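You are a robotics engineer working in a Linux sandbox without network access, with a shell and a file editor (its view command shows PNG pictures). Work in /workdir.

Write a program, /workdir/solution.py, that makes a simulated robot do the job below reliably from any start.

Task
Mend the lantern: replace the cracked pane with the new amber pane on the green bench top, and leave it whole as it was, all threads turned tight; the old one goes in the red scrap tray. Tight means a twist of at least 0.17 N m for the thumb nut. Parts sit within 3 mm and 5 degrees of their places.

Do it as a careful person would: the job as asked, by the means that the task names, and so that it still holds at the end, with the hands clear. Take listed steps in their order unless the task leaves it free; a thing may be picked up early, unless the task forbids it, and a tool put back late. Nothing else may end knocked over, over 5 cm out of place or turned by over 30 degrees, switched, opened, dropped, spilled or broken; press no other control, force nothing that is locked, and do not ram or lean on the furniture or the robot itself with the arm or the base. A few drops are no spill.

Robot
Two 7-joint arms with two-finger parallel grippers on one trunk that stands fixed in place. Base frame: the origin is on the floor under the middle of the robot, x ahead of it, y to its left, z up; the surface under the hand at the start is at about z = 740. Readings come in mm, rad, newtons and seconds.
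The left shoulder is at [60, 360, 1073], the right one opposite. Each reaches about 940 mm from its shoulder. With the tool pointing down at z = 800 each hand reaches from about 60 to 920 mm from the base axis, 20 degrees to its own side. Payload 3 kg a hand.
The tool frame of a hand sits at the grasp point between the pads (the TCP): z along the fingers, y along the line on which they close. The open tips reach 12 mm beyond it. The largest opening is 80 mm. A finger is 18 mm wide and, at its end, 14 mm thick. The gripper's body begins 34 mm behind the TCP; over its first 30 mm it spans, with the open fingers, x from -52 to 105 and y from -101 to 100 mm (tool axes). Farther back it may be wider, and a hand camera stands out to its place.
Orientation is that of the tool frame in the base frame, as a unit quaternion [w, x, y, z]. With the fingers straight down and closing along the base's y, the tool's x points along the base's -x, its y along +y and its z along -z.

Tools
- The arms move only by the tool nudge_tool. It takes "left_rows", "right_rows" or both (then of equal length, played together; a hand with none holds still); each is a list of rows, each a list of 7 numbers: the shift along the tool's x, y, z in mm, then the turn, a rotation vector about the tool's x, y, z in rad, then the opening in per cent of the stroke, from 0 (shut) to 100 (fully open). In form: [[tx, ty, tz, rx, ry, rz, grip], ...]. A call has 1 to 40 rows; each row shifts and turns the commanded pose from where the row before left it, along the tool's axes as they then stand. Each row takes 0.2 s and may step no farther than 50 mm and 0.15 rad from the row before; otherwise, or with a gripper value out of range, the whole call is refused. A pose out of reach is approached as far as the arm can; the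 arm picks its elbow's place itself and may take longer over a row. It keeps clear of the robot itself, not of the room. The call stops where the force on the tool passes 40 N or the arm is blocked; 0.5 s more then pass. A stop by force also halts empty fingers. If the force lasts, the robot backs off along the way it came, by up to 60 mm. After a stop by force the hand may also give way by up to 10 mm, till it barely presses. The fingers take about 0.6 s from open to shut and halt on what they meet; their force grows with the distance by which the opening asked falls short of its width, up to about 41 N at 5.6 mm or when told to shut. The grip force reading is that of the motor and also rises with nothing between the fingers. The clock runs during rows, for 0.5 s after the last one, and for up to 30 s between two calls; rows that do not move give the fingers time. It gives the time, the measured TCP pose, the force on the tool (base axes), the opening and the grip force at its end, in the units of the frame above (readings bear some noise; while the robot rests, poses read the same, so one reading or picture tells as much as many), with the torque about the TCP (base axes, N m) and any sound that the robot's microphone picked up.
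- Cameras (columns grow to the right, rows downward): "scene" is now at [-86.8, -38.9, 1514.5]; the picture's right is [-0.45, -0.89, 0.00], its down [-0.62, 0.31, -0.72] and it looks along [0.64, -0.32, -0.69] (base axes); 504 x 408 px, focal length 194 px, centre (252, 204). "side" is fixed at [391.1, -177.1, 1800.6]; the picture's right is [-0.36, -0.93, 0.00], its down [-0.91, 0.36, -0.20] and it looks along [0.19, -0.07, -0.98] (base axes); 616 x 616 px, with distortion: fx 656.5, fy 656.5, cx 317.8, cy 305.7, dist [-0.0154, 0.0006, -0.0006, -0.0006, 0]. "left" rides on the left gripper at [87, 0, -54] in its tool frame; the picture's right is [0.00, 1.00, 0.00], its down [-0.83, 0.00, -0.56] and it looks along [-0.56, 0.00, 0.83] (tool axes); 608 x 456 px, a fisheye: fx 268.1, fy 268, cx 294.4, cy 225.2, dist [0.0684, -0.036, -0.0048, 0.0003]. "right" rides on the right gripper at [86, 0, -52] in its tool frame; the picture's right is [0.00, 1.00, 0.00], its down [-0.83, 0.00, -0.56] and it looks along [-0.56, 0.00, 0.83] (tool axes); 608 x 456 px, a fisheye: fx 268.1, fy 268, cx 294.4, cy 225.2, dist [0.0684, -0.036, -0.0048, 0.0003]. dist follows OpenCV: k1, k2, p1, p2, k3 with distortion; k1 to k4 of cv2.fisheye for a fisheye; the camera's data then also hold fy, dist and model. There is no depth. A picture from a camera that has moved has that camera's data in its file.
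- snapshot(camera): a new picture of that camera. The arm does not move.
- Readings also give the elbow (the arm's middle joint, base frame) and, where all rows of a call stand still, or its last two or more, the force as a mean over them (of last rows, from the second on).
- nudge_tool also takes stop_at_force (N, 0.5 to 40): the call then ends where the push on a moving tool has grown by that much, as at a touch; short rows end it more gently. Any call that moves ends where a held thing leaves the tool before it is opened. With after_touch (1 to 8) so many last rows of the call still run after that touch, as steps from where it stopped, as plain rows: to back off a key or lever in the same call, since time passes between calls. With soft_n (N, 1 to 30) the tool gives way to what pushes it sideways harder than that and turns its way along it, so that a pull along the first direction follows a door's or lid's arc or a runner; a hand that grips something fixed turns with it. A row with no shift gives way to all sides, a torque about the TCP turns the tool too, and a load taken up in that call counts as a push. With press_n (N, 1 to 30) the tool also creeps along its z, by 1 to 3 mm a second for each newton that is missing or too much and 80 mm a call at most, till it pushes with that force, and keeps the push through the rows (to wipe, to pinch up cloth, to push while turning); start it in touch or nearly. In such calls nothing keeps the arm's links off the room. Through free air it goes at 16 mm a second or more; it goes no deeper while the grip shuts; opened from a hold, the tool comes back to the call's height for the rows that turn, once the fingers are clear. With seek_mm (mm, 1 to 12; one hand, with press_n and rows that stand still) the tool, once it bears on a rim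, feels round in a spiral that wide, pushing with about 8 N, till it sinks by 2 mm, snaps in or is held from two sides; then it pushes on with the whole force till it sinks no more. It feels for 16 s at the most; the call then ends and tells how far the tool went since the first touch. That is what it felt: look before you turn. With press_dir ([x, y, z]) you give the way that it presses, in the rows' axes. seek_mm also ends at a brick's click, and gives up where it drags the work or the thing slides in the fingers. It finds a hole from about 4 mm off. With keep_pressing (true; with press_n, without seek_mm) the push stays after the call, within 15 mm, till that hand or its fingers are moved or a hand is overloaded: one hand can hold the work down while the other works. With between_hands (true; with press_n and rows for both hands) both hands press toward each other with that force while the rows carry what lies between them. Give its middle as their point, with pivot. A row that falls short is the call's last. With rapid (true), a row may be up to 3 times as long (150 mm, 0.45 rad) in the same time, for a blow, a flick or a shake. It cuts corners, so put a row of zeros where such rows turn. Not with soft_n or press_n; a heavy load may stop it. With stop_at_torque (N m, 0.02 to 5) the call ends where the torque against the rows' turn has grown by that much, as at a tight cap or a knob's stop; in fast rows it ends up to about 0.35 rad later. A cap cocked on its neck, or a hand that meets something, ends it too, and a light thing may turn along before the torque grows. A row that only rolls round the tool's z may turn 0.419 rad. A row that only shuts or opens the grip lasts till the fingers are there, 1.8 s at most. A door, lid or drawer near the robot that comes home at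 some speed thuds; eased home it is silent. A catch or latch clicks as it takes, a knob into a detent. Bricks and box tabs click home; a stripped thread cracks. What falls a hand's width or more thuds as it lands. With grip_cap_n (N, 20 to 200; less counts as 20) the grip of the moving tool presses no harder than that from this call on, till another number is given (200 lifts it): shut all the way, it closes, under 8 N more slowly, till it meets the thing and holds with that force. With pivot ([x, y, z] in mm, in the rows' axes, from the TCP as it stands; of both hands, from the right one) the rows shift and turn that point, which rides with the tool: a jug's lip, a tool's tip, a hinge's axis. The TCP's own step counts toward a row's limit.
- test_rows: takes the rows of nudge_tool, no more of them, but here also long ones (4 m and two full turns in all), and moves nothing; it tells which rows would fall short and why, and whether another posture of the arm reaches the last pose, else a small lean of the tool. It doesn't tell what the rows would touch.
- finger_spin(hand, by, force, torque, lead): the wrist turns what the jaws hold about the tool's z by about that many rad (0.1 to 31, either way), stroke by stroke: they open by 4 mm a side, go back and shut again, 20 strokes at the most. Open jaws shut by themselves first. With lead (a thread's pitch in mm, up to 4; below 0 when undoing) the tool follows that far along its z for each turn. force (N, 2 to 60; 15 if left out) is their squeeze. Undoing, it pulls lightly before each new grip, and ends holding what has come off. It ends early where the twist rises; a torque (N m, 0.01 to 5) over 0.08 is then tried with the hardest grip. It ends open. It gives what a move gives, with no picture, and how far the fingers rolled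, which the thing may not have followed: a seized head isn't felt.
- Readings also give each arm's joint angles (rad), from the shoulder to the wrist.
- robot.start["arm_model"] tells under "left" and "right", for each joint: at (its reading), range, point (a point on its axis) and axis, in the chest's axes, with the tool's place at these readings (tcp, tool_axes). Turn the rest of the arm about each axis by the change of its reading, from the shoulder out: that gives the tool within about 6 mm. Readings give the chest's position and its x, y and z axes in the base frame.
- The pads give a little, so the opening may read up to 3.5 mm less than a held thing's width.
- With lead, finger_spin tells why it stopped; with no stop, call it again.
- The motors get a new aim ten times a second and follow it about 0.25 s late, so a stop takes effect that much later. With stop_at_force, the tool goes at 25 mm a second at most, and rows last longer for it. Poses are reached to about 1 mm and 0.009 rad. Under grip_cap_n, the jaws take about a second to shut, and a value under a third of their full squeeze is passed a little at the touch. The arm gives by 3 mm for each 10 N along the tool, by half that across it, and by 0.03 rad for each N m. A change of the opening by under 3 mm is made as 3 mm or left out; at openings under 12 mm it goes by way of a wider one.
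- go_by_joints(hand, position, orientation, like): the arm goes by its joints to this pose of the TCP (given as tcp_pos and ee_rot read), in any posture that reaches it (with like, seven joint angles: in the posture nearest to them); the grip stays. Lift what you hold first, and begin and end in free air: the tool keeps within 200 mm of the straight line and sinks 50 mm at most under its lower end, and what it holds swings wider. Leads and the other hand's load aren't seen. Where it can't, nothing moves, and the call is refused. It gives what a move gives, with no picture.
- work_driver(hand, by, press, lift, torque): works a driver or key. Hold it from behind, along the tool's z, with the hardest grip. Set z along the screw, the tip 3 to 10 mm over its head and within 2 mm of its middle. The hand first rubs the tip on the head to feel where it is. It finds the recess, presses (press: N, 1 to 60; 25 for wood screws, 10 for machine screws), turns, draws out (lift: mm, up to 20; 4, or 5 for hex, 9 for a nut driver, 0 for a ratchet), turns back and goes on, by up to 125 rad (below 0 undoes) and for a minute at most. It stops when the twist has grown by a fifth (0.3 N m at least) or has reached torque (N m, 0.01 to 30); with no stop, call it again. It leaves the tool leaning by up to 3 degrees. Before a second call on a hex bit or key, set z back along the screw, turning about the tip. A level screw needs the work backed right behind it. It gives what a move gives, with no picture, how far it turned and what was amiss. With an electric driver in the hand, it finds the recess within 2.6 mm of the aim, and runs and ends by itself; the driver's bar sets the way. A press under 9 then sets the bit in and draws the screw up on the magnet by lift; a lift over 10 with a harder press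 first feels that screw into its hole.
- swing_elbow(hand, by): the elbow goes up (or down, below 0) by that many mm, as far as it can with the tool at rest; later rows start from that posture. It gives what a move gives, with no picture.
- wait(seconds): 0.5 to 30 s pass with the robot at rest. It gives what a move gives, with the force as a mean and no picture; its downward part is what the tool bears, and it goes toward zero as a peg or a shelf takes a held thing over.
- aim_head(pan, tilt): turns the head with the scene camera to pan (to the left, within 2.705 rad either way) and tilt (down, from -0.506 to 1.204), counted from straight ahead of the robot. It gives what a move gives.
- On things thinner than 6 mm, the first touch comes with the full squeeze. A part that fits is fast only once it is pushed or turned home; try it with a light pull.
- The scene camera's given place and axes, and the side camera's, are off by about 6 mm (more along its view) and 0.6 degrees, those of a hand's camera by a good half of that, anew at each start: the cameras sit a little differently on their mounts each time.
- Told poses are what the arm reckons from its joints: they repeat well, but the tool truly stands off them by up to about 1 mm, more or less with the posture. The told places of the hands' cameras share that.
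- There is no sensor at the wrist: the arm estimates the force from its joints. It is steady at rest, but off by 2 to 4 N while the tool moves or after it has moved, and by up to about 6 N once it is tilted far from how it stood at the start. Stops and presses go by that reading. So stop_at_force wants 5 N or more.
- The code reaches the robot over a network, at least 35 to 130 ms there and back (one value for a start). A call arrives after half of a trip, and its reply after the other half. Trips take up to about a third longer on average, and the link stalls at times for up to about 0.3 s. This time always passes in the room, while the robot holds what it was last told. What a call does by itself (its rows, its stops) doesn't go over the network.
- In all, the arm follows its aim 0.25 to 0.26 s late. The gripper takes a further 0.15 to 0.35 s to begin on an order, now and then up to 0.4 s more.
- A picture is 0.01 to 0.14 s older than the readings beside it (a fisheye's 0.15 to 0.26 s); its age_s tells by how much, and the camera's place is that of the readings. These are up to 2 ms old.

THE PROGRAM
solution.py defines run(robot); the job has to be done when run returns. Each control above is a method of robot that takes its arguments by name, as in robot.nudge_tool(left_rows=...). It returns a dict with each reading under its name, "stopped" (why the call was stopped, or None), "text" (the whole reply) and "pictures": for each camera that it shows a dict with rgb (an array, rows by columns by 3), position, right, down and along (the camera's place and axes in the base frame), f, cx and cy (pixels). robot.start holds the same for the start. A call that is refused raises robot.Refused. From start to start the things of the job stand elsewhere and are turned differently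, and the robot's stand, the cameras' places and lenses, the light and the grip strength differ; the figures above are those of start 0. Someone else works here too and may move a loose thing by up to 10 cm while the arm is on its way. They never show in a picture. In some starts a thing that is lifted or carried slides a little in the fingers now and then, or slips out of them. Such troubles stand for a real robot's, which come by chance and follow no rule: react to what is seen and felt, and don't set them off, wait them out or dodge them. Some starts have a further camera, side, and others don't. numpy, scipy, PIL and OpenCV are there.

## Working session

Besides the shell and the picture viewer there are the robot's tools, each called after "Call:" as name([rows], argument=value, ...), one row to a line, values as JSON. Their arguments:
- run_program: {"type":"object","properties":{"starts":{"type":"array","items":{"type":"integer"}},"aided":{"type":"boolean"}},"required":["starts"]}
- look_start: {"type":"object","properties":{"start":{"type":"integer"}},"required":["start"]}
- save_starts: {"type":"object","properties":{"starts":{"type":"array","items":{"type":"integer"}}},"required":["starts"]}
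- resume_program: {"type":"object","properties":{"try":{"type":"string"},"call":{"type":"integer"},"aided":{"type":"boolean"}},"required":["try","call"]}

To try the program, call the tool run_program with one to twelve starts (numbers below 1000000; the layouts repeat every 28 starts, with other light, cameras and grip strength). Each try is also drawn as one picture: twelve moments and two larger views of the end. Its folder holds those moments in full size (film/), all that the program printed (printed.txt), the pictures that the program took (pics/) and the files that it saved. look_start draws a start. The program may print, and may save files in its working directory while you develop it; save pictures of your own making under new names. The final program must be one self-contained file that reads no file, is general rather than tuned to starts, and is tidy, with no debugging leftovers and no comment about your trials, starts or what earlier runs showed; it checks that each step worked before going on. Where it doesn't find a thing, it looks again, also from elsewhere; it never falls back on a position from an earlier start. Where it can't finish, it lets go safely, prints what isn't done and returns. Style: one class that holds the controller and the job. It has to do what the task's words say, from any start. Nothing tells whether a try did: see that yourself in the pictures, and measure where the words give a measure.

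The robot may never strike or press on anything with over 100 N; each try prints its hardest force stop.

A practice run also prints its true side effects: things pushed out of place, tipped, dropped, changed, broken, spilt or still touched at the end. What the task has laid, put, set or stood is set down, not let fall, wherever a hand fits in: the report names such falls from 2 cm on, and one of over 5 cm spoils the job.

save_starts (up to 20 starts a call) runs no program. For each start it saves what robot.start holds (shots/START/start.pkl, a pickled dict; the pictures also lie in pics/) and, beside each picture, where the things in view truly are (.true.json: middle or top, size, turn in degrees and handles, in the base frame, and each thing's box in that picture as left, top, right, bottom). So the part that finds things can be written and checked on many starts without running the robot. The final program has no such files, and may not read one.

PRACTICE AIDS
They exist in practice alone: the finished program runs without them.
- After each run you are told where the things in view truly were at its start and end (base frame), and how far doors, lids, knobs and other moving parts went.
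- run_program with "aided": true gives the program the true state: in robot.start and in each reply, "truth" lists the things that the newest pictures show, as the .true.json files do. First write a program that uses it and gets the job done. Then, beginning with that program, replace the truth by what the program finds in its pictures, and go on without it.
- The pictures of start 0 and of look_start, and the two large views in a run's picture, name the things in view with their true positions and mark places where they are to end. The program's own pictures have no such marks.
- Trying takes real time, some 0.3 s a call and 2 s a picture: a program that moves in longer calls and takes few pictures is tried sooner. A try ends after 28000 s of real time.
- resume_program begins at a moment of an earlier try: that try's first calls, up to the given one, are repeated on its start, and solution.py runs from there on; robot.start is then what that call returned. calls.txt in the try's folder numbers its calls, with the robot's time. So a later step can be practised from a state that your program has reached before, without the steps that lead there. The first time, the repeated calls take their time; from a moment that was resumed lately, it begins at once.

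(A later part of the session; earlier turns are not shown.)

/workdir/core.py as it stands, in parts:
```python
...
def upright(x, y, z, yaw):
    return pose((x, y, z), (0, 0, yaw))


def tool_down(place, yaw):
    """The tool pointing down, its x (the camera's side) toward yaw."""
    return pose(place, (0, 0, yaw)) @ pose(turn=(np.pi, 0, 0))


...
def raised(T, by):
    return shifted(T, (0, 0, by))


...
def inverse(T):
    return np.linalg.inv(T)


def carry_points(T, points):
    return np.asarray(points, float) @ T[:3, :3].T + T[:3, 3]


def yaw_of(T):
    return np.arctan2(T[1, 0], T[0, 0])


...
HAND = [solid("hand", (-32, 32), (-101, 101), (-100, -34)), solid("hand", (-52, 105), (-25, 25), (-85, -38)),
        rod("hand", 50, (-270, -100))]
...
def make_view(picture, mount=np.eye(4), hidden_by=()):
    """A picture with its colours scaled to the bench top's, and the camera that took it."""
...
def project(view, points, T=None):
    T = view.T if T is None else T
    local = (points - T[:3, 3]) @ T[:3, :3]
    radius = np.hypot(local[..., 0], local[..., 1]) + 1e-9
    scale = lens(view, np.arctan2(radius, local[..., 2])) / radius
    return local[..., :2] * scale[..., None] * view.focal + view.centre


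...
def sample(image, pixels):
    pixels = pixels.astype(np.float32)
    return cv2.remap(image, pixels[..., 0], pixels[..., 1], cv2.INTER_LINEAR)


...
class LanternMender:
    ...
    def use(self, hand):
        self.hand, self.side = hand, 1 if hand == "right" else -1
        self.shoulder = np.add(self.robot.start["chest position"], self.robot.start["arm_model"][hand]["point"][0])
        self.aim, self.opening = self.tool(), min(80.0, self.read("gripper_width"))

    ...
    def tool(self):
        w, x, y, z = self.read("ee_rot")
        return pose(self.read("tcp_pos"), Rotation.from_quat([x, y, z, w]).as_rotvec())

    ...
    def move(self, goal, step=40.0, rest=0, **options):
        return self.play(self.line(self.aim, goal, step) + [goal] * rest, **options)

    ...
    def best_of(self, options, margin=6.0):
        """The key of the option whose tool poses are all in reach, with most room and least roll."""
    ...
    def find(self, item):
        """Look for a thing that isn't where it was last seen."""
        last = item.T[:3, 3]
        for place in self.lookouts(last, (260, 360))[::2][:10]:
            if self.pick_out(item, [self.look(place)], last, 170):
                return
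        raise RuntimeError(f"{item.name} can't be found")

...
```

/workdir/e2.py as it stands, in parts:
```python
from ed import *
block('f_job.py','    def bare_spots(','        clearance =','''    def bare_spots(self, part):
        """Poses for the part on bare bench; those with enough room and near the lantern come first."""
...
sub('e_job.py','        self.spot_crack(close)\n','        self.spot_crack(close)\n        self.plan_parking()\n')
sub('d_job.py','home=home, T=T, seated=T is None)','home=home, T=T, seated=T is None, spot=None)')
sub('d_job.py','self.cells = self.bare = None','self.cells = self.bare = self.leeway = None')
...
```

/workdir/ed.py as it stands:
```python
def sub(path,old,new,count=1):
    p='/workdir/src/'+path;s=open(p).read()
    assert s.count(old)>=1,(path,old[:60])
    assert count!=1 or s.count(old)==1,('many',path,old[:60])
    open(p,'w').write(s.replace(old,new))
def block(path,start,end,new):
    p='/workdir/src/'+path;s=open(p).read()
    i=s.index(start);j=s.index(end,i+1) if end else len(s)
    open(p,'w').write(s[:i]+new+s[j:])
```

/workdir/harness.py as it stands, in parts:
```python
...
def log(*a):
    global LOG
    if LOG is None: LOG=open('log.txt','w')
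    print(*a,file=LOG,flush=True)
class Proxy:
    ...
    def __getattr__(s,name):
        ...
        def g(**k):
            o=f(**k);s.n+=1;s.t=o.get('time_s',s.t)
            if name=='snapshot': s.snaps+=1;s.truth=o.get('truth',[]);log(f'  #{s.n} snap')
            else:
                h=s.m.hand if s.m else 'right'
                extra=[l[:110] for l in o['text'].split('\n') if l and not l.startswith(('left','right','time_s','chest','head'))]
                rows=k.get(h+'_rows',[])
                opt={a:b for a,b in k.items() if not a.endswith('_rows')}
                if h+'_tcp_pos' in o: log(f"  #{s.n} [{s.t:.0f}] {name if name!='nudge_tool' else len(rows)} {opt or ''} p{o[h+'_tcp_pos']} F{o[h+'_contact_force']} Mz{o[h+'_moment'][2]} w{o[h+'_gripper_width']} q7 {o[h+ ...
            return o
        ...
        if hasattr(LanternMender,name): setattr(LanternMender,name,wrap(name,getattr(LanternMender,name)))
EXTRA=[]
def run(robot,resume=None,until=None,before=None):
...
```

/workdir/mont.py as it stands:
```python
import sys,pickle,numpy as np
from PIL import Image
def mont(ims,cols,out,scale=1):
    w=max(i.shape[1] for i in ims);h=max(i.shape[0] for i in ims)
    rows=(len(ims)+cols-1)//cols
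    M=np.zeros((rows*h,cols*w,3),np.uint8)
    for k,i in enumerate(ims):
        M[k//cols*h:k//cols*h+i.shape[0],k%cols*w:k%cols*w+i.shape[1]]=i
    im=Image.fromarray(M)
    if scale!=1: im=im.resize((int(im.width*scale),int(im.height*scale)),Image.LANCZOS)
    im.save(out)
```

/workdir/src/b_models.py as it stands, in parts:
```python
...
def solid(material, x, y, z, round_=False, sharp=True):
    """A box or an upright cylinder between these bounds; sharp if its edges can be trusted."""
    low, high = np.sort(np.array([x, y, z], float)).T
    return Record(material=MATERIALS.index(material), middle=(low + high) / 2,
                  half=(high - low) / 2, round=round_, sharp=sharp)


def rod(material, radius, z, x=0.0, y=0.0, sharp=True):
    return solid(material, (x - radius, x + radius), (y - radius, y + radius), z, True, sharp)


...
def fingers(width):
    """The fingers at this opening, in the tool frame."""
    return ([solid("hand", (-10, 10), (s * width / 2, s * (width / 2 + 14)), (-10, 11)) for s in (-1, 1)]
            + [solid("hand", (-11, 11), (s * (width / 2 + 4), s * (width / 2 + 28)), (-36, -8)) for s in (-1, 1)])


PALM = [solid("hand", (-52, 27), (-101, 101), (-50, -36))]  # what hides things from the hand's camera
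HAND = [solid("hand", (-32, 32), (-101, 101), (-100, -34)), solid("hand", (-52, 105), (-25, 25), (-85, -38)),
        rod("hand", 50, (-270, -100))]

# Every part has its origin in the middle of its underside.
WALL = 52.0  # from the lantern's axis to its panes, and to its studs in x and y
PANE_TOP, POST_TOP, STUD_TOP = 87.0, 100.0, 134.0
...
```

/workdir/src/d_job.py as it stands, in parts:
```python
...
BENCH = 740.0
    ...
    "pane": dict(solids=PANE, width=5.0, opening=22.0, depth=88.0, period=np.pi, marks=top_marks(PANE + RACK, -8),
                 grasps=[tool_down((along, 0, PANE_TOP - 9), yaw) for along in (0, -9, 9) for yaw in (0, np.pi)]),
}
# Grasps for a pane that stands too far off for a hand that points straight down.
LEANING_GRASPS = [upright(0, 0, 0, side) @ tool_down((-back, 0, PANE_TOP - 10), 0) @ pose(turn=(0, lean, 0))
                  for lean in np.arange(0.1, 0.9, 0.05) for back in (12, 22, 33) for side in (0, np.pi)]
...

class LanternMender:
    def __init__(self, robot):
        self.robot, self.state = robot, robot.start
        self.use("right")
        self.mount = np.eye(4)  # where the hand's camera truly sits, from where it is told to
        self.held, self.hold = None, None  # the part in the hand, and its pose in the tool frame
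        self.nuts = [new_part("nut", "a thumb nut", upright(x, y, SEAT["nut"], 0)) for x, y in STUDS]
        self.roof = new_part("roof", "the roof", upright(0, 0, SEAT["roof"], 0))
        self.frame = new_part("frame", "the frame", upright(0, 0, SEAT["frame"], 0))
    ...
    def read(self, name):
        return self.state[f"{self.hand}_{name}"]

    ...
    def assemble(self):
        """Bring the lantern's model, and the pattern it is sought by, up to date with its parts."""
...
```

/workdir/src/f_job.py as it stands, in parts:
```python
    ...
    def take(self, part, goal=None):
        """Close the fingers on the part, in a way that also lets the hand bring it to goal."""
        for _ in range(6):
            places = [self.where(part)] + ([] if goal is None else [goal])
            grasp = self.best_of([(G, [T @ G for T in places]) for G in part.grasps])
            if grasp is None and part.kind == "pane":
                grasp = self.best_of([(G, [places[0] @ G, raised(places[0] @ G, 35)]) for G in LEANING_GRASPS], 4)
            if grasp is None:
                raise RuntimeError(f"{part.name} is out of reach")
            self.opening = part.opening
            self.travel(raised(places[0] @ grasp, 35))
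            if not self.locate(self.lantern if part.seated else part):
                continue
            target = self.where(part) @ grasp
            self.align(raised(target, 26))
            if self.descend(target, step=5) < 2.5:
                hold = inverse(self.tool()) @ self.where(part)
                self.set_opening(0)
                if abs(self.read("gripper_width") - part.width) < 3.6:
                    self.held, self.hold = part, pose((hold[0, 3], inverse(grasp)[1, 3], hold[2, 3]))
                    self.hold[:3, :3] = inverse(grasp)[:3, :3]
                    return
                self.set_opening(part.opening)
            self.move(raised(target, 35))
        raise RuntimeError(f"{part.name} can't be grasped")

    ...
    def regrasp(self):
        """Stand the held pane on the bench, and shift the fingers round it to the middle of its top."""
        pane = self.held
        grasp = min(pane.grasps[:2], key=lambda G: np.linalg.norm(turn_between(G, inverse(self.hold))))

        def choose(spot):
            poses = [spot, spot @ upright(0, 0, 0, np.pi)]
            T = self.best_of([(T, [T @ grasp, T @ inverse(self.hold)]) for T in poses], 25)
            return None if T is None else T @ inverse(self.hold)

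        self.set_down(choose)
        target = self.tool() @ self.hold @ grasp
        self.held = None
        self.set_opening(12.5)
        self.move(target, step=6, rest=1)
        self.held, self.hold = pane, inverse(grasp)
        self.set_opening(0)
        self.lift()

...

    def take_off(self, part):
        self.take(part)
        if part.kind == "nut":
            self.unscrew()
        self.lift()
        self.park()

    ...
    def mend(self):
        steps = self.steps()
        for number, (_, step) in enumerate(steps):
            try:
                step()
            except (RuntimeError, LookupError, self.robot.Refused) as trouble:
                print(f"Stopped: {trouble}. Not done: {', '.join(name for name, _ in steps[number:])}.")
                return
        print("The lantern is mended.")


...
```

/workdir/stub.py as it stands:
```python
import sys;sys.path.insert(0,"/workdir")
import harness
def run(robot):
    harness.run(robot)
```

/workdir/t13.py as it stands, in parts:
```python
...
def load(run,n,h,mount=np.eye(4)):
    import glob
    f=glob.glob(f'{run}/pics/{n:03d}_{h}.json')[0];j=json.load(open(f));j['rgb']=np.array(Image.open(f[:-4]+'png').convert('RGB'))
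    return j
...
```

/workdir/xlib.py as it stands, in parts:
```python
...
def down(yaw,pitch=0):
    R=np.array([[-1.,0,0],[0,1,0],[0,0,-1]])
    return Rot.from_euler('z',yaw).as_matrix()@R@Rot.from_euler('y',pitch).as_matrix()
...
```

```bash
cd /workdir && cat > lg.sh <<'E'
#!/bin/bash
# lg.sh run_start from_step [to_step]
awk -v a="== step $2 " -v b="== step ${3:-99} " 'index($0,a){p=1} index($0,b){p=0} p' runs/$1/log.txt | grep -v '^  File\|^    [a-z_. =]*(\|^ *[~^]*$\|^Traceback\|^    try' | sed "s/{'stop_at_force': 6}/SF/; s/yaw//; s/ tilt0.0//; s/ tilt0$//" | cut -c1-${W:-200}
E
chmod +x lg.sh; ./lg.sh 027_start3 5
```

```text
== step 5 put the cracked pane in the tray call 127 t 290 real 298 cpu 16
 > take the cracked pane
  #128 [296] 24  p[389.8, -196.2, 864.1] F[0.0, 0.7, 0.8] Mz-0.12 w21.3 q7 -1.292
  #129 snap
    fit white lantern 1v share 0.60 n326 (442.3,-188.3,740.0 88.1) moved[ 0.27 -0.32  0.  ] err[-0.71  0.74  0.  ] 0.1
  #130 [297] 2  p[389.5, -195.9, 855.2] F[-0.9, 0.4, 2.0] Mz-0.12 w21.3 q7 -1.22
  #131 [299] 6 SF p[389.8, -195.7, 829.5] F[0.2, 1.2, -1.0] Mz-0.05 w21.3 q7 -0.866
  #132 [300] 1  p[389.9, -195.7, 829.4] F[0.5, 0.7, -0.3] Mz-0.08 w4.5 q7 -0.846
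 > lift
  #133 [304] 13  p[389.1, -195.5, 926.8] F[-0.9, -0.2, 0.3] Mz-0.37 w4.5 q7 -1.452
 > lay_in_tray
  #134 [309] 22  p[491.1, -446.9, 845.8] F[1.8, -1.2, -0.3] Mz-0.33 w4.5 q7 -0.234
  #135 snap
    fit tray 1v share 0.58 n243 (501.4,-450.6,740.0 8.5) moved[-0.01  0.31  0.  ] err[-0.61  1.39  0.5 ] -0.5
  #136 [310] 4  p[491.8, -446.8, 814.6] F[0.4, 0.0, -1.1] Mz-0.16 w4.5 q7 -0.202
  #137 [312] 7 SF p[492.3, -446.7, 805.6] F[1.1, -0.4, 2.4] Mz-0.17 w4.5 q7 -0.194 stopped in row 7 (right hand): the force on the tool changed by as much as was asked; the commanded pose now l
  #138 [314] 2 SF p[491.7, -446.1, 805.2] F[2.6, 1.7, 3.0] Mz-0.36 w4.5 q7 -0.195 stopped in row 2 (right hand): the force on the tool changed by as much as was asked; the commanded pose now l
  #139 [314] 1  p[491.5, -445.9, 806.0] F[1.5, 1.6, 0.2] Mz-0.38 w4.5 q7 -0.197
  #140 [316] 1  p[491.4, -446.1, 805.8] F[-0.5, -0.1, 0.7] Mz-0.19 w11.5 q7 -0.194
  #141 [317] 1  p[491.4, -446.1, 805.8] F[-0.5, -0.1, 0.6] Mz-0.21 w23.4 q7 -0.194
  #142 [318] 1  p[491.4, -446.1, 805.8] F[-0.5, -0.1, 0.7] Mz-0.2 w39.5 q7 -0.194
  #143 [319] 1  p[491.4, -446.1, 805.8] F[-0.5, -0.1, 0.6] Mz-0.21 w59.5 q7 -0.194
  #144 [321] 1  p[491.4, -446.2, 805.8] F[-0.5, -0.1, 0.8] Mz-0.2 w79.4 q7 -0.194
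  #145 [322] 3  p[490.8, -442.0, 802.3] F[0.3, 0.5, 2.7] Mz-0.11 w79.4 q7 -0.183
  #146 [324] 6  p[489.0, -429.7, 802.3] F[2.0, -2.0, 0.9] Mz-0.21 w79.4 q7 -0.161
  #147 [326] 8  p[488.8, -429.8, 861.5] F[0.6, 0.0, -0.1] Mz-0.2 w79.4 q7 -0.202
== step 6 put in the new pane call 147 t 326 real 328 cpu 17
 > take the new pane 
  #148 [331] 22  p[519.1, -594.9, 860.1] F[0.5, -0.2, 1.6] Mz-0.14 w22.0 q7 0.496
  #149 snap
    fit pane 1v share 0.60 n68 (519.3,-601.0,748.0 90.3) moved[-0.11  2.77  0.  ] err[-0.74  4.05  0.5 ] 0.3
  #150 [332] 2  p[519.0, -592.7, 851.8] F[-1.6, 0.0, 0.9] Mz-0.06 w22.0 q7 0.478
  #151 [333] 2  p[518.9, -591.9, 851.7] F[-0.5, 0.0, 2.5] Mz-0.04 w22.0 q7 0.473
  #152 [335] 6 SF p[519.4, -592.1, 826.3] F[-0.3, 0.8, -0.4] Mz0.02 w22.0 q7 0.436
  #153 [336] 1  p[519.4, -592.1, 825.4] F[0.1, 0.7, 0.4] Mz-0.04 w4.5 q7 0.44
 > lift
  #154 [338] 4  p[519.0, -592.1, 853.4] F[0.2, -0.3, -0.9] Mz-0.22 w4.5 q7 0.476
 > seat 
  #155 [345] 30  p[389.5, -196.0, 928.4] F[1.2, -1.4, 0.1] Mz-0.15 w4.5 q7 -1.52
  #156 snap
 > check_hold 
    fit pane 1v share 0.76 n71 (389.2,-184.1,850.4 -92.2 tilt0.3) moved[-0.48  3.06  0.29] err[-0.62 -0.3  -0.11] -0.2
    fit pane 1v share 0.74 n64 (389.5,-190.6,846.1 -92.4 tilt4.5) moved[-0.14 -3.47 -3.98] err[-0.42 -3.22 -4.51] -0.4
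    hold [-11.78   0.58  78.03] [-0.003, -0.003, 0.005]
    fit white lantern 1v share 0.71 n371 (441.7,-188.6,740.0 88.0) moved[-0.62 -0.34  0.  ] err[-1.33 -0.6   0.  ] -0.0
  #157 [346] 2  p[389.7, -198.0, 922.6] F[-1.9, 0.8, 1.5] Mz-0.07 w4.5 q7 -1.518
 > lower  
  #158 [348] 6 SF p[389.8, -197.7, 911.6] F[1.1, 0.8, 2.3] Mz-0.12 w4.5 q7 -1.527
  #159 [352] 16 SF p[389.9, -198.6, 836.6] F[1.0, -0.3, -1.2] Mz-0.06 w4.5 q7 -1.312
  #160 [353] 4 SF p[389.8, -198.1, 829.9] F[-1.2, 1.0, 0.7] Mz-0.21 w4.5 q7 -1.396 stopped in row 4 (right hand): the force on the tool changed by as much as was asked; the commanded pose now l
 < lower True
 > let_go
  #161 [354] 1  p[389.8, -198.2, 829.9] F[-0.7, 0.3, -0.7] Mz-0.18 w22.4 q7 -1.396
  #162 [356] 6  p[390.0, -197.9, 864.3] F[-1.7, 0.6, 0.1] Mz-0.28 w22.4 q7 -1.461
  #163 snap
    fit white lantern 1v share 0.52 n291 (442.0,-188.2,740.0 87.8) moved[0.29 0.38 0.  ] err[-1.04 -0.23  0.  ] -0.2
== step 7 put on the frame call 163 t 356 real 355 cpu 18
 > take the frame 
  #164 [362] 24  p[353.4, 31.9, 788.8] F[0.5, -1.6, 1.5] Mz-0.17 w42.3 q7 -1.607
  #165 snap
    fit frame 1v share 0.27 n88 (351.8,-16.7,739.9 -90.5 tilt0.2) moved[-1.27  3.21 -0.01] err[-25.2   24.36  -0.14] -0.5
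 > find the frame
  #166 [368] 21  p[333.9, -42.2, 1000.1] F[1.2, 0.4, 2.1] Mz-0.22 w42.3 q7 -0.356
  #167 snap
    search wood [(0.84, '(375.6,-42.4,739.9 -89.2)'), (0.35, '(375.6,10.1,739.9 yaw-89.2 tilt0.0)'), (0.32, '(340.6,-42.4,739.9 yaw-89.2 tilt0.0)')]
    fit frame 1v share 0.72 n313 (375.6,-41.4,739.9 -90.0) moved[0.07 0.95 0.  ] err[-1.35 -0.42 -0.13] -0.0
  #168 [373] 21  p[375.9, 11.0, 788.8] F[0.1, 0.3, 0.7] Mz-0.09 w42.3 q7 -1.676
  #169 snap
    fit frame 1v share 0.78 n259 (375.4,-40.7,739.9 -90.2) moved[-0.2   0.68  0.  ] err[-1.55  0.27 -0.13] -0.2
  #170 [374] 2  p[375.4, 11.4, 779.8] F[-0.1, -0.1, 0.2] Mz-0.02 w42.3 q7 -1.656
  #171 [376] 6 SF p[375.2, 11.0, 753.9] F[-1.4, 1.3, 0.2] Mz-0.09 w42.3 q7 -1.599
  #172 [377] 1  p[375.4, 10.9, 754.1] F[-0.7, -0.2, 0.0] Mz-0.16 w23.4 q7 -1.599
 > lift
  #173 [379] 4  p[375.8, 11.0, 782.0] F[0.7, -1.2, -1.2] Mz-0.19 w23.4 q7 -1.66
 > seat 
  #174 [381] 34  p[375.9, 10.3, 910.0] F[-1.5, 0.8, -0.5] Mz-0.22 w0.0 q7 -1.99 stopped in row 5 (right hand): the held thing left the tool; the commanded pose is now the measured one
    raise LookupError(f"{self.held.name} slipped out of the fingers")
LookupError: the frame slipped out of the fingers
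== end call 174 t 381 real 374 cpu 19
```

```bash
cd /workdir && ls runs/027_start3 runs/027_start3/film; grep -n "" runs/027_start3/calls.txt | tail -2 | cut -c1-300; grep -h "heard" runs/027_start3/log.txt | head
```

```text
runs/027_start3:
calls.txt
ck0.pkl
ck1.pkl
ck2.pkl
ck3.pkl
ck4.pkl
ck5.pkl
ck6.pkl
ck7.pkl
film
film.png
fits.pkl
log.txt
pics
printed.txt
solution.py

runs/027_start3/film:
00_0s.png
01_20s.png
02_44s.png
03_66s.png
04_89s.png
05_112s.png
06_144s.png
07_181s.png
08_218s.png
09_261s.png
10_326s.png
11_381s.png
173:173 378.8 s nudge_tool
174:174 380.6 s nudge_tool
```

View /workdir/runs/027_start3/film.png

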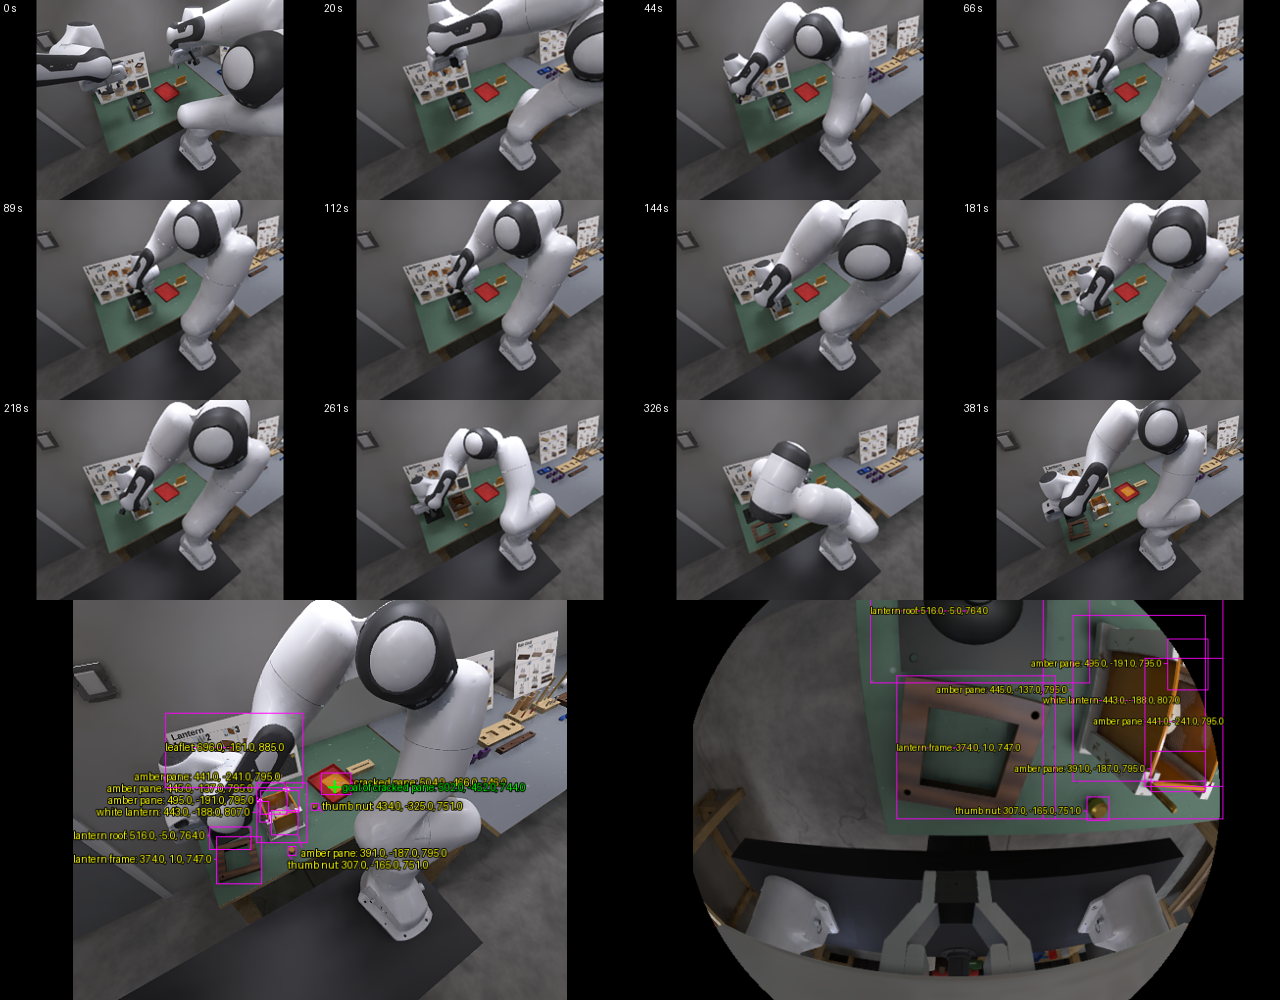

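```bash
cd /workdir && cat > solution.py <<'E'
import sys;sys.path.insert(0,'/workdir')
import harness,core,pickle
from core import *
def run(robot):
    P=harness.Proxy(robot);m=LanternMender(P);P.m=m
    m.use('left');m.move(tool_down((380,150,1200),np.pi/2),rest=2)
    m.use('right')
    out=[]
    for name,R in (('side',[[1,0,0],[0,0,-1],[0,1,0]]),):
        T=np.eye(4);T[:3,:3]=np.array(R).T;T[:3,3]=(400,-60,1000)
        for flip in (0,np.pi):
            G=T@upright(0,0,0,flip);q=Rotation.from_matrix(G[:3,:3]).as_quat()
            try: m.state=robot.go_by_joints(hand='right',position=G[:3,3].tolist(),orientation=[q[3],*q[:3]])
            except robot.Refused as e: harness.log(e);continue
            m.use('right');Tr=m.tool()
            m.use('left')
            for y in (60,-10):
                m.move(tool_down((400,y,1130),np.pi/2),rest=4)
                o=robot.snapshot(camera='left');out.append((o['pictures']['left'],Tr))
            m.move(tool_down((380,150,1200),np.pi/2),rest=2);m.use('right')
            break
    pickle.dump(out,open('hand.pkl','wb'))
E
```

```text
(no output)
```

Call:
run_program(starts=[0], aided=true)

```text
start 0: the program ran to its end; ended at 13 s after 7 calls; force stops 0; side effects: none; picture: runs/028_start0/film.png
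truly, at the start (base frame, mm): white lantern middle [621.0, -303.0, 807.0], turned -50.0 degrees; amber pane middle [588.0, -264.0, 795.0], turned 40.0 degrees; amber pane middle [620.0, -505.0, 791.0], turned -90.0 degrees; lantern frame middle [621.0, -303.0, 847.0], turned -50.0 degrees; lantern roof middle [621.0, -303.0, 878.0], turned -50.0 degrees; thumb nut middle [548.0, -297.0, 871.0], turned -50.0 degrees; thumb nut middle [695.0, -309.0, 871.0], turned -50.0 degrees; cracked pane middle [582.0, -337.0, 795.0], turned -50.0 degrees; red scrap tray top [480.0, -520.0, 744.0], turned -90.0 degrees; red scrap tray middle [480.0, -520.0, 752.0], turned -90.0 degrees
truly, at the end (base frame, mm): white lantern middle [621.0, -303.0, 807.0], turned -50.0 degrees; amber pane middle [588.0, -264.0, 795.0], turned 40.0 degrees; amber pane middle [620.0, -505.0, 791.0], turned -90.0 degrees; lantern frame middle [621.0, -303.0, 847.0], turned -50.0 degrees; lantern roof middle [621.0, -303.0, 878.0], turned -50.0 degrees; thumb nut middle [548.0, -297.0, 871.0], turned -50.0 degrees; thumb nut middle [695.0, -309.0, 871.0], turned -50.0 degrees; red scrap tray top [480.0, -520.0, 744.0], turned -90.0 degrees; leaflet middle [815.0, -152.0, 885.0], turned -93.0 degrees
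```

```bash
cd /workdir && cat > t21.py <<'E'
from dv import *
out=pickle.load(open('runs/028_start0/hand.pkl','rb'));ims=[]
for pic,Tr in out:
    v=make_view(pic)
    x,z=np.meshgrid(np.arange(-80,130,1/3),np.arange(-150,30,1/3))
    P=carry_points(Tr,np.stack([x,0*x,z],-1));im=sample(pic['rgb'],project(v,P)).copy()
    for s in HAND:
        a=(s.middle-s.half);b=(s.middle+s.half)
        cv2.rectangle(im,(int((a[0]+80)*3),int((a[2]+150)*3)),(int((b[0]+80)*3),int((b[2]+150)*3)),(255,0,0),1)
    cv2.circle(im,(240,450),3,(0,255,0),-1)
    ims.append(im);print(carry_points(inverse(Tr),v.T[:3,3]))
mont(ims,2,'my/m.png')
E
python3 t21.py
```

```text
[   0.055 -184.703  206.8  ]
[  -0.046 -184.803  136.1  ]
```

View /workdir/my/m.png

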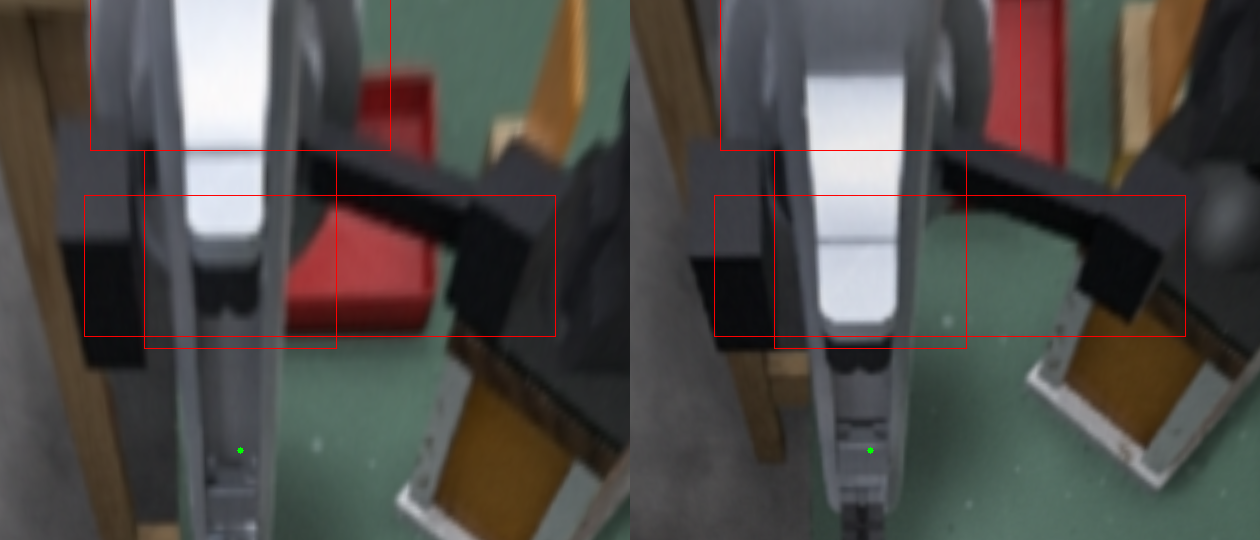

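```bash
cd /workdir && cp stub.py solution.py && cat > e3.py <<'E'
from ed import *
block('b_models.py','HAND = [','# Every part has','''HAND = [solid("hand", (-25, 25), (-101, 101), (-100, -34)), solid("hand", (-52, 0), (-22, 22), (-100, -47)),
        solid("hand", (0, 72), (-22, 22), (-110, -68)), solid("hand", (70, 105), (-22, 22), (-100, -47)),
        rod("hand", 50, (-270, -100))]

''')
sub('d_job.py','''                 grasps=[tool_down((along, 0, PANE_TOP - 9), yaw) for along in (0, -9, 9) for yaw in (0, np.pi)]),
}
# Grasps for a pane that stands too far off for a hand that points straight down.
LEANING''','''                 grasps=[tool_down((0, 0, PANE_TOP - 9), yaw) for yaw in (0, np.pi)]),
}
# Grasps for a pane whose middle is barred by a stud, and for one too far off for a hand that points straight down.
SHIFTED_GRASPS = [tool_down((along, 0, PANE_TOP - 9), yaw) for along in (-11, 11) for yaw in (0, np.pi)]
LEANING''')
sub('f_job.py','''            if grasp is None and part.kind == "pane":
''','''            if grasp is None and part.kind == "pane":
                grasp = self.best_of([(G, [T @ G for T in places]) for G in SHIFTED_GRASPS])
            if grasp is None and part.kind == "pane":
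''')
sub('f_job.py','min(pane.grasps[:2],','min(pane.grasps,')
sub('d_job.py','raise LookupError(f"{self.held.name} slipped out of the fingers")','raise Slipped(f"{self.held.name} slipped out of the fingers")')
sub('d_job.py','class LanternMender:','''class Slipped(RuntimeError):
    """The held part has left the fingers."""


class LanternMender:''')
sub('f_job.py','''    def take_off(self, part):
        self.take(part)''','''    def persist(self, step):
        """Do the step; if its part slips out of the fingers, find that and begin again."""
        for _ in range(4):
            try:
                return step()
            except Slipped:
                self.recover()
        raise RuntimeError("a part keeps slipping out of the fingers")

    def recover(self):
        part, self.held = self.held, None
        T = self.tool() @ self.hold
        part.T, part.seated = upright(T[0, 3], T[1, 3], BENCH, yaw_of(T)), False
        self.assemble()
        self.opening = part.opening
        self.move(raised(self.aim, 40), rest=8)
        self.find(part)

    def take_off(self, part):
        if not part.seated:
            return
        self.take(part)''')
sub('f_job.py','''                step()
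            except (RuntimeError, LookupError, self.robot.Refused)''','''                self.persist(step)
            except (RuntimeError, self.robot.Refused)''')
E
python3 e3.py && ./build.sh && python3 - <<'E'
s=open('/workdir/harness.py').read()
s=s.replace("EXTRA=[]","EXTRA=['recover','plan_parking']")
s=s.replace("log(f'  #{s.n} snap')","log(f'  #{s.n} snap',*[f\"[{t['name']} {t['centre']} yaw{t['yaw']} tilt{t['tilt']}]\" for t in s.truth if t.get('tilt',0)>2 and not(s.m and s.m.held and s.m.held.kind in t['name'])])")
s=s.replace("l[:110]","l.replace('the force on the tool changed by as much as was asked','force').replace('; the commanded pose','|').split('|')[0].replace('stopped in ','').replace(' (right hand)','').replace(' (left hand)','')[:150]")
open('/workdir/harness.py','w').write(s)
E
```

```text
(no output)
```

Call:
run_program(starts=[3,12,0,9], aided=true)

```text
start 3: the program ran to its end; ended at 794 s after 357 calls; force stops 0; side effects: none; picture: runs/029_start3/film.png
truly, at the start (base frame, mm): white lantern middle [443.0, -189.0, 807.0], turned -93.0 degrees; amber pane middle [446.0, -137.0, 795.0], turned -3.0 degrees; amber pane middle [441.0, -241.0, 795.0], turned -3.0 degrees; amber pane middle [520.0, -605.0, 791.0], turned -90.0 degrees; lantern frame middle [443.0, -189.0, 847.0], turned -93.0 degrees; lantern roof middle [443.0, -189.0, 878.0], turned -93.0 degrees; thumb nut middle [394.0, -135.0, 871.0], turned -93.0 degrees; thumb nut middle [493.0, -244.0, 871.0], turned -93.0 degrees; cracked pane middle [391.0, -187.0, 795.0], turned -93.0 degrees; red scrap tray top [502.0, -452.0, 744.0], turned 9.0 degrees; red scrap tray middle [502.0, -452.0, 752.0], turned 9.0 degrees; leaflet middle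 [696.0, -161.0, 885.0], turned -93.0 degrees; light switch rocker middle [785.0, 150.0, 1193.0], turned to 7.0 degrees (shut -7.0, open 7.0)
truly, at the end (base frame, mm): white lantern middle [444.0, -48.0, 807.0], turned -3.0 degrees; amber pane middle [391.0, -45.0, 795.0], turned 87.0 degrees; amber pane middle [496.0, -50.0, 795.0], turned 87.0 degrees; amber pane middle [441.0, -100.0, 795.0], turned 177.0 degrees; lantern frame middle [444.0, -47.0, 847.0], turned -3.0 degrees; lantern roof middle [444.0, -47.0, 878.0], turned -3.0 degrees; thumb nut middle [389.0, -97.0, 871.0], turned -39.0 degrees; thumb nut middle [498.0, 1.0, 871.0], turned 131.0 degrees; cracked pane middle [499.0, -464.0, 746.0], turned 174.0 degrees; red scrap tray top [502.0, -452.0, 744.0], turned 9.0 degrees; leaflet middle [696.0, -161.0, 885.0], turned -93.0 degrees
truly, parts that move: light switch rocker turns from -7 (shut) to 7 (open) degrees: 7 at the start, 7 to 7 on the way, 7 at the end
Stopped: a thumb nut can't be found. Not done: screw on the first nut, screw on the second nut, draw back.

start 12: the program ran to its end; ended at 319 s after 146 calls; force stops 0; side effects: none; picture: runs/029_start12/film.png
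truly, at the start (base frame, mm): white lantern middle [594.0, 235.0, 807.0], turned -45.0 degrees; amber pane middle [557.0, 272.0, 795.0], turned 45.0 degrees; amber pane middle [866.0, 81.0, 791.0], turned -45.0 degrees; lantern frame middle [594.0, 235.0, 847.0], turned -45.0 degrees; lantern roof middle [594.0, 235.0, 878.0], turned -45.0 degrees; thumb nut middle [520.0, 235.0, 871.0], turned -45.0 degrees; thumb nut middle [667.0, 235.0, 871.0], turned -45.0 degrees; cracked pane middle [557.0, 198.0, 795.0], turned -45.0 degrees; red scrap tray top [733.0, 30.0, 744.0], turned -41.0 degrees; leaflet middle [679.0, 485.0, 885.0], turned -59.0 degrees; red scrap tray middle [733.0, 30.0, 752.0], turned -41.0 degrees
truly, at the end (base frame, mm): white lantern middle [594.0, 235.0, 807.0], turned -44.0 degrees; amber pane middle [631.0, 272.0, 795.0], turned -44.0 degrees; amber pane middle [557.0, 271.0, 795.0], turned 46.0 degrees; amber pane middle [632.0, 198.0, 795.0], turned 46.0 degrees; amber pane middle [866.0, 81.0, 791.0], turned -45.0 degrees; lantern frame middle [379.0, 467.0, 747.0], turned -135.0 degrees; lantern roof middle [490.0, 355.0, 764.0], turned -45.0 degrees; thumb nut middle [458.0, 179.0, 751.0], turned 126.0 degrees; thumb nut middle [506.0, 131.0, 751.0], turned 164.0 degrees; cracked pane middle [741.0, 39.0, 746.0], turned -41.0 degrees; red scrap tray top [733.0, 30.0, 744.0], turned -41.0 degrees; red scrap tray middle [733.0, 30.0, 752.0], turned -41.0 degrees
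Stopped: the new pane is out of reach. Not done: put in the new pane, put on the frame, put on the roof, screw on the first nut, screw on the second nut, draw back.

start 0: the program ran to its end; ended at 345 s after 168 calls; force stops 0; side effects: ln frame is still touched; picture: runs/029_start0/film.png
truly, at the start (base frame, mm): white lantern middle [621.0, -303.0, 807.0], turned -50.0 degrees; amber pane middle [588.0, -264.0, 795.0], turned 40.0 degrees; amber pane middle [620.0, -505.0, 791.0], turned -90.0 degrees; lantern frame middle [621.0, -303.0, 847.0], turned -50.0 degrees; lantern roof middle [621.0, -303.0, 878.0], turned -50.0 degrees; thumb nut middle [548.0, -297.0, 871.0], turned -50.0 degrees; thumb nut middle [695.0, -309.0, 871.0], turned -50.0 degrees; cracked pane middle [582.0, -337.0, 795.0], turned -50.0 degrees; red scrap tray top [480.0, -520.0, 744.0], turned -90.0 degrees; red scrap tray middle [480.0, -520.0, 752.0], turned -90.0 degrees
truly, at the end (base frame, mm): white lantern middle [622.0, -305.0, 807.0], turned -48.0 degrees; amber pane middle [661.0, -270.0, 795.0], turned -48.0 degrees; amber pane middle [588.0, -266.0, 795.0], turned 42.0 degrees; amber pane middle [657.0, -344.0, 795.0], turned 42.0 degrees; amber pane middle [620.0, -505.0, 791.0], turned -90.0 degrees; lantern frame middle [622.0, -305.0, 891.0], turned -48.0 degrees; lantern roof middle [502.0, -167.0, 764.0], turned -135.0 degrees; thumb nut middle [469.0, -312.0, 751.0], turned 55.0 degrees; thumb nut middle [502.0, -376.0, 751.0], turned -131.0 degrees; cracked pane middle [584.0, -340.0, 795.0], turned -48.0 degrees; red scrap tray top [480.0, -520.0, 744.0], turned -90.0 degrees; leaflet middle [815.0, -152.0, 885.0],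 turned -93.0 degrees; red scrap tray middle [480.0, -520.0, 752.0], turned -90.0 degrees
Stopped: there is no clear way for the arm. Not done: take off the frame, put the cracked pane in the tray, put in the new pane, put on the frame, put on the roof, screw on the first nut, screw on the second nut, draw back.

start 9: the program ran to its end; ended at 327 s after 148 calls; force stops 0; side effects: none; picture: runs/029_start9/film.png
truly, at the start (base frame, mm): white lantern middle [669.0, 48.0, 807.0], turned -33.0 degrees; amber pane middle [626.0, 76.0, 795.0], turned 57.0 degrees; amber pane middle [866.0, -60.0, 791.0], turned -45.0 degrees; lantern frame middle [669.0, 48.0, 847.0], turned -33.0 degrees; lantern roof middle [669.0, 48.0, 878.0], turned -33.0 degrees; thumb nut middle [597.0, 33.0, 871.0], turned -33.0 degrees; thumb nut middle [741.0, 63.0, 871.0], turned -33.0 degrees; cracked pane middle [641.0, 4.0, 795.0], turned -33.0 degrees; red scrap tray top [778.0, -170.0, 744.0], turned -45.0 degrees; leaflet middle [670.0, 388.0, 885.0], turned -48.0 degrees; light switch rocker middle [520.0, 662.0, 1193.0], turned to 7.0 degrees (shut -7.0, open 7.0); red scrap tray middle [778.0, -170.0, 752.0], turned -45.0 degrees
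truly, at the end (base frame, mm): white lantern middle [667.0, 48.0, 807.0], turned -32.0 degrees; amber pane middle [695.0, 93.0, 795.0], turned -32.0 degrees; amber pane middle [624.0, 76.0, 795.0], turned 58.0 degrees; amber pane middle [711.0, 20.0, 795.0], turned 58.0 degrees; amber pane middle [866.0, -60.0, 791.0], turned -45.0 degrees; lantern frame middle [389.0, 263.0, 747.0], turned -30.0 degrees; lantern roof middle [534.0, 168.0, 764.0], turned -30.0 degrees; thumb nut middle [548.0, -41.0, 751.0], turned 167.0 degrees; thumb nut middle [613.0, -73.0, 751.0], turned -171.0 degrees; cracked pane middle [798.0, -190.0, 746.0], turned 45.0 degrees; red scrap tray top [778.0, -170.0, 744.0], turned -45.0 degrees; red scrap tray middle [778.0, -170.0, 752.0], turned -45.0 degrees
truly, parts that move: light switch rocker turns from -7 (shut) to 7 (open) degrees: 7 at the start, 7 to 7 on the way, 7 at the end
Stopped: the new pane is out of reach. Not done: put in the new pane, put on the frame, put on the roof, screw on the first nut, screw on the second nut, draw back.
```

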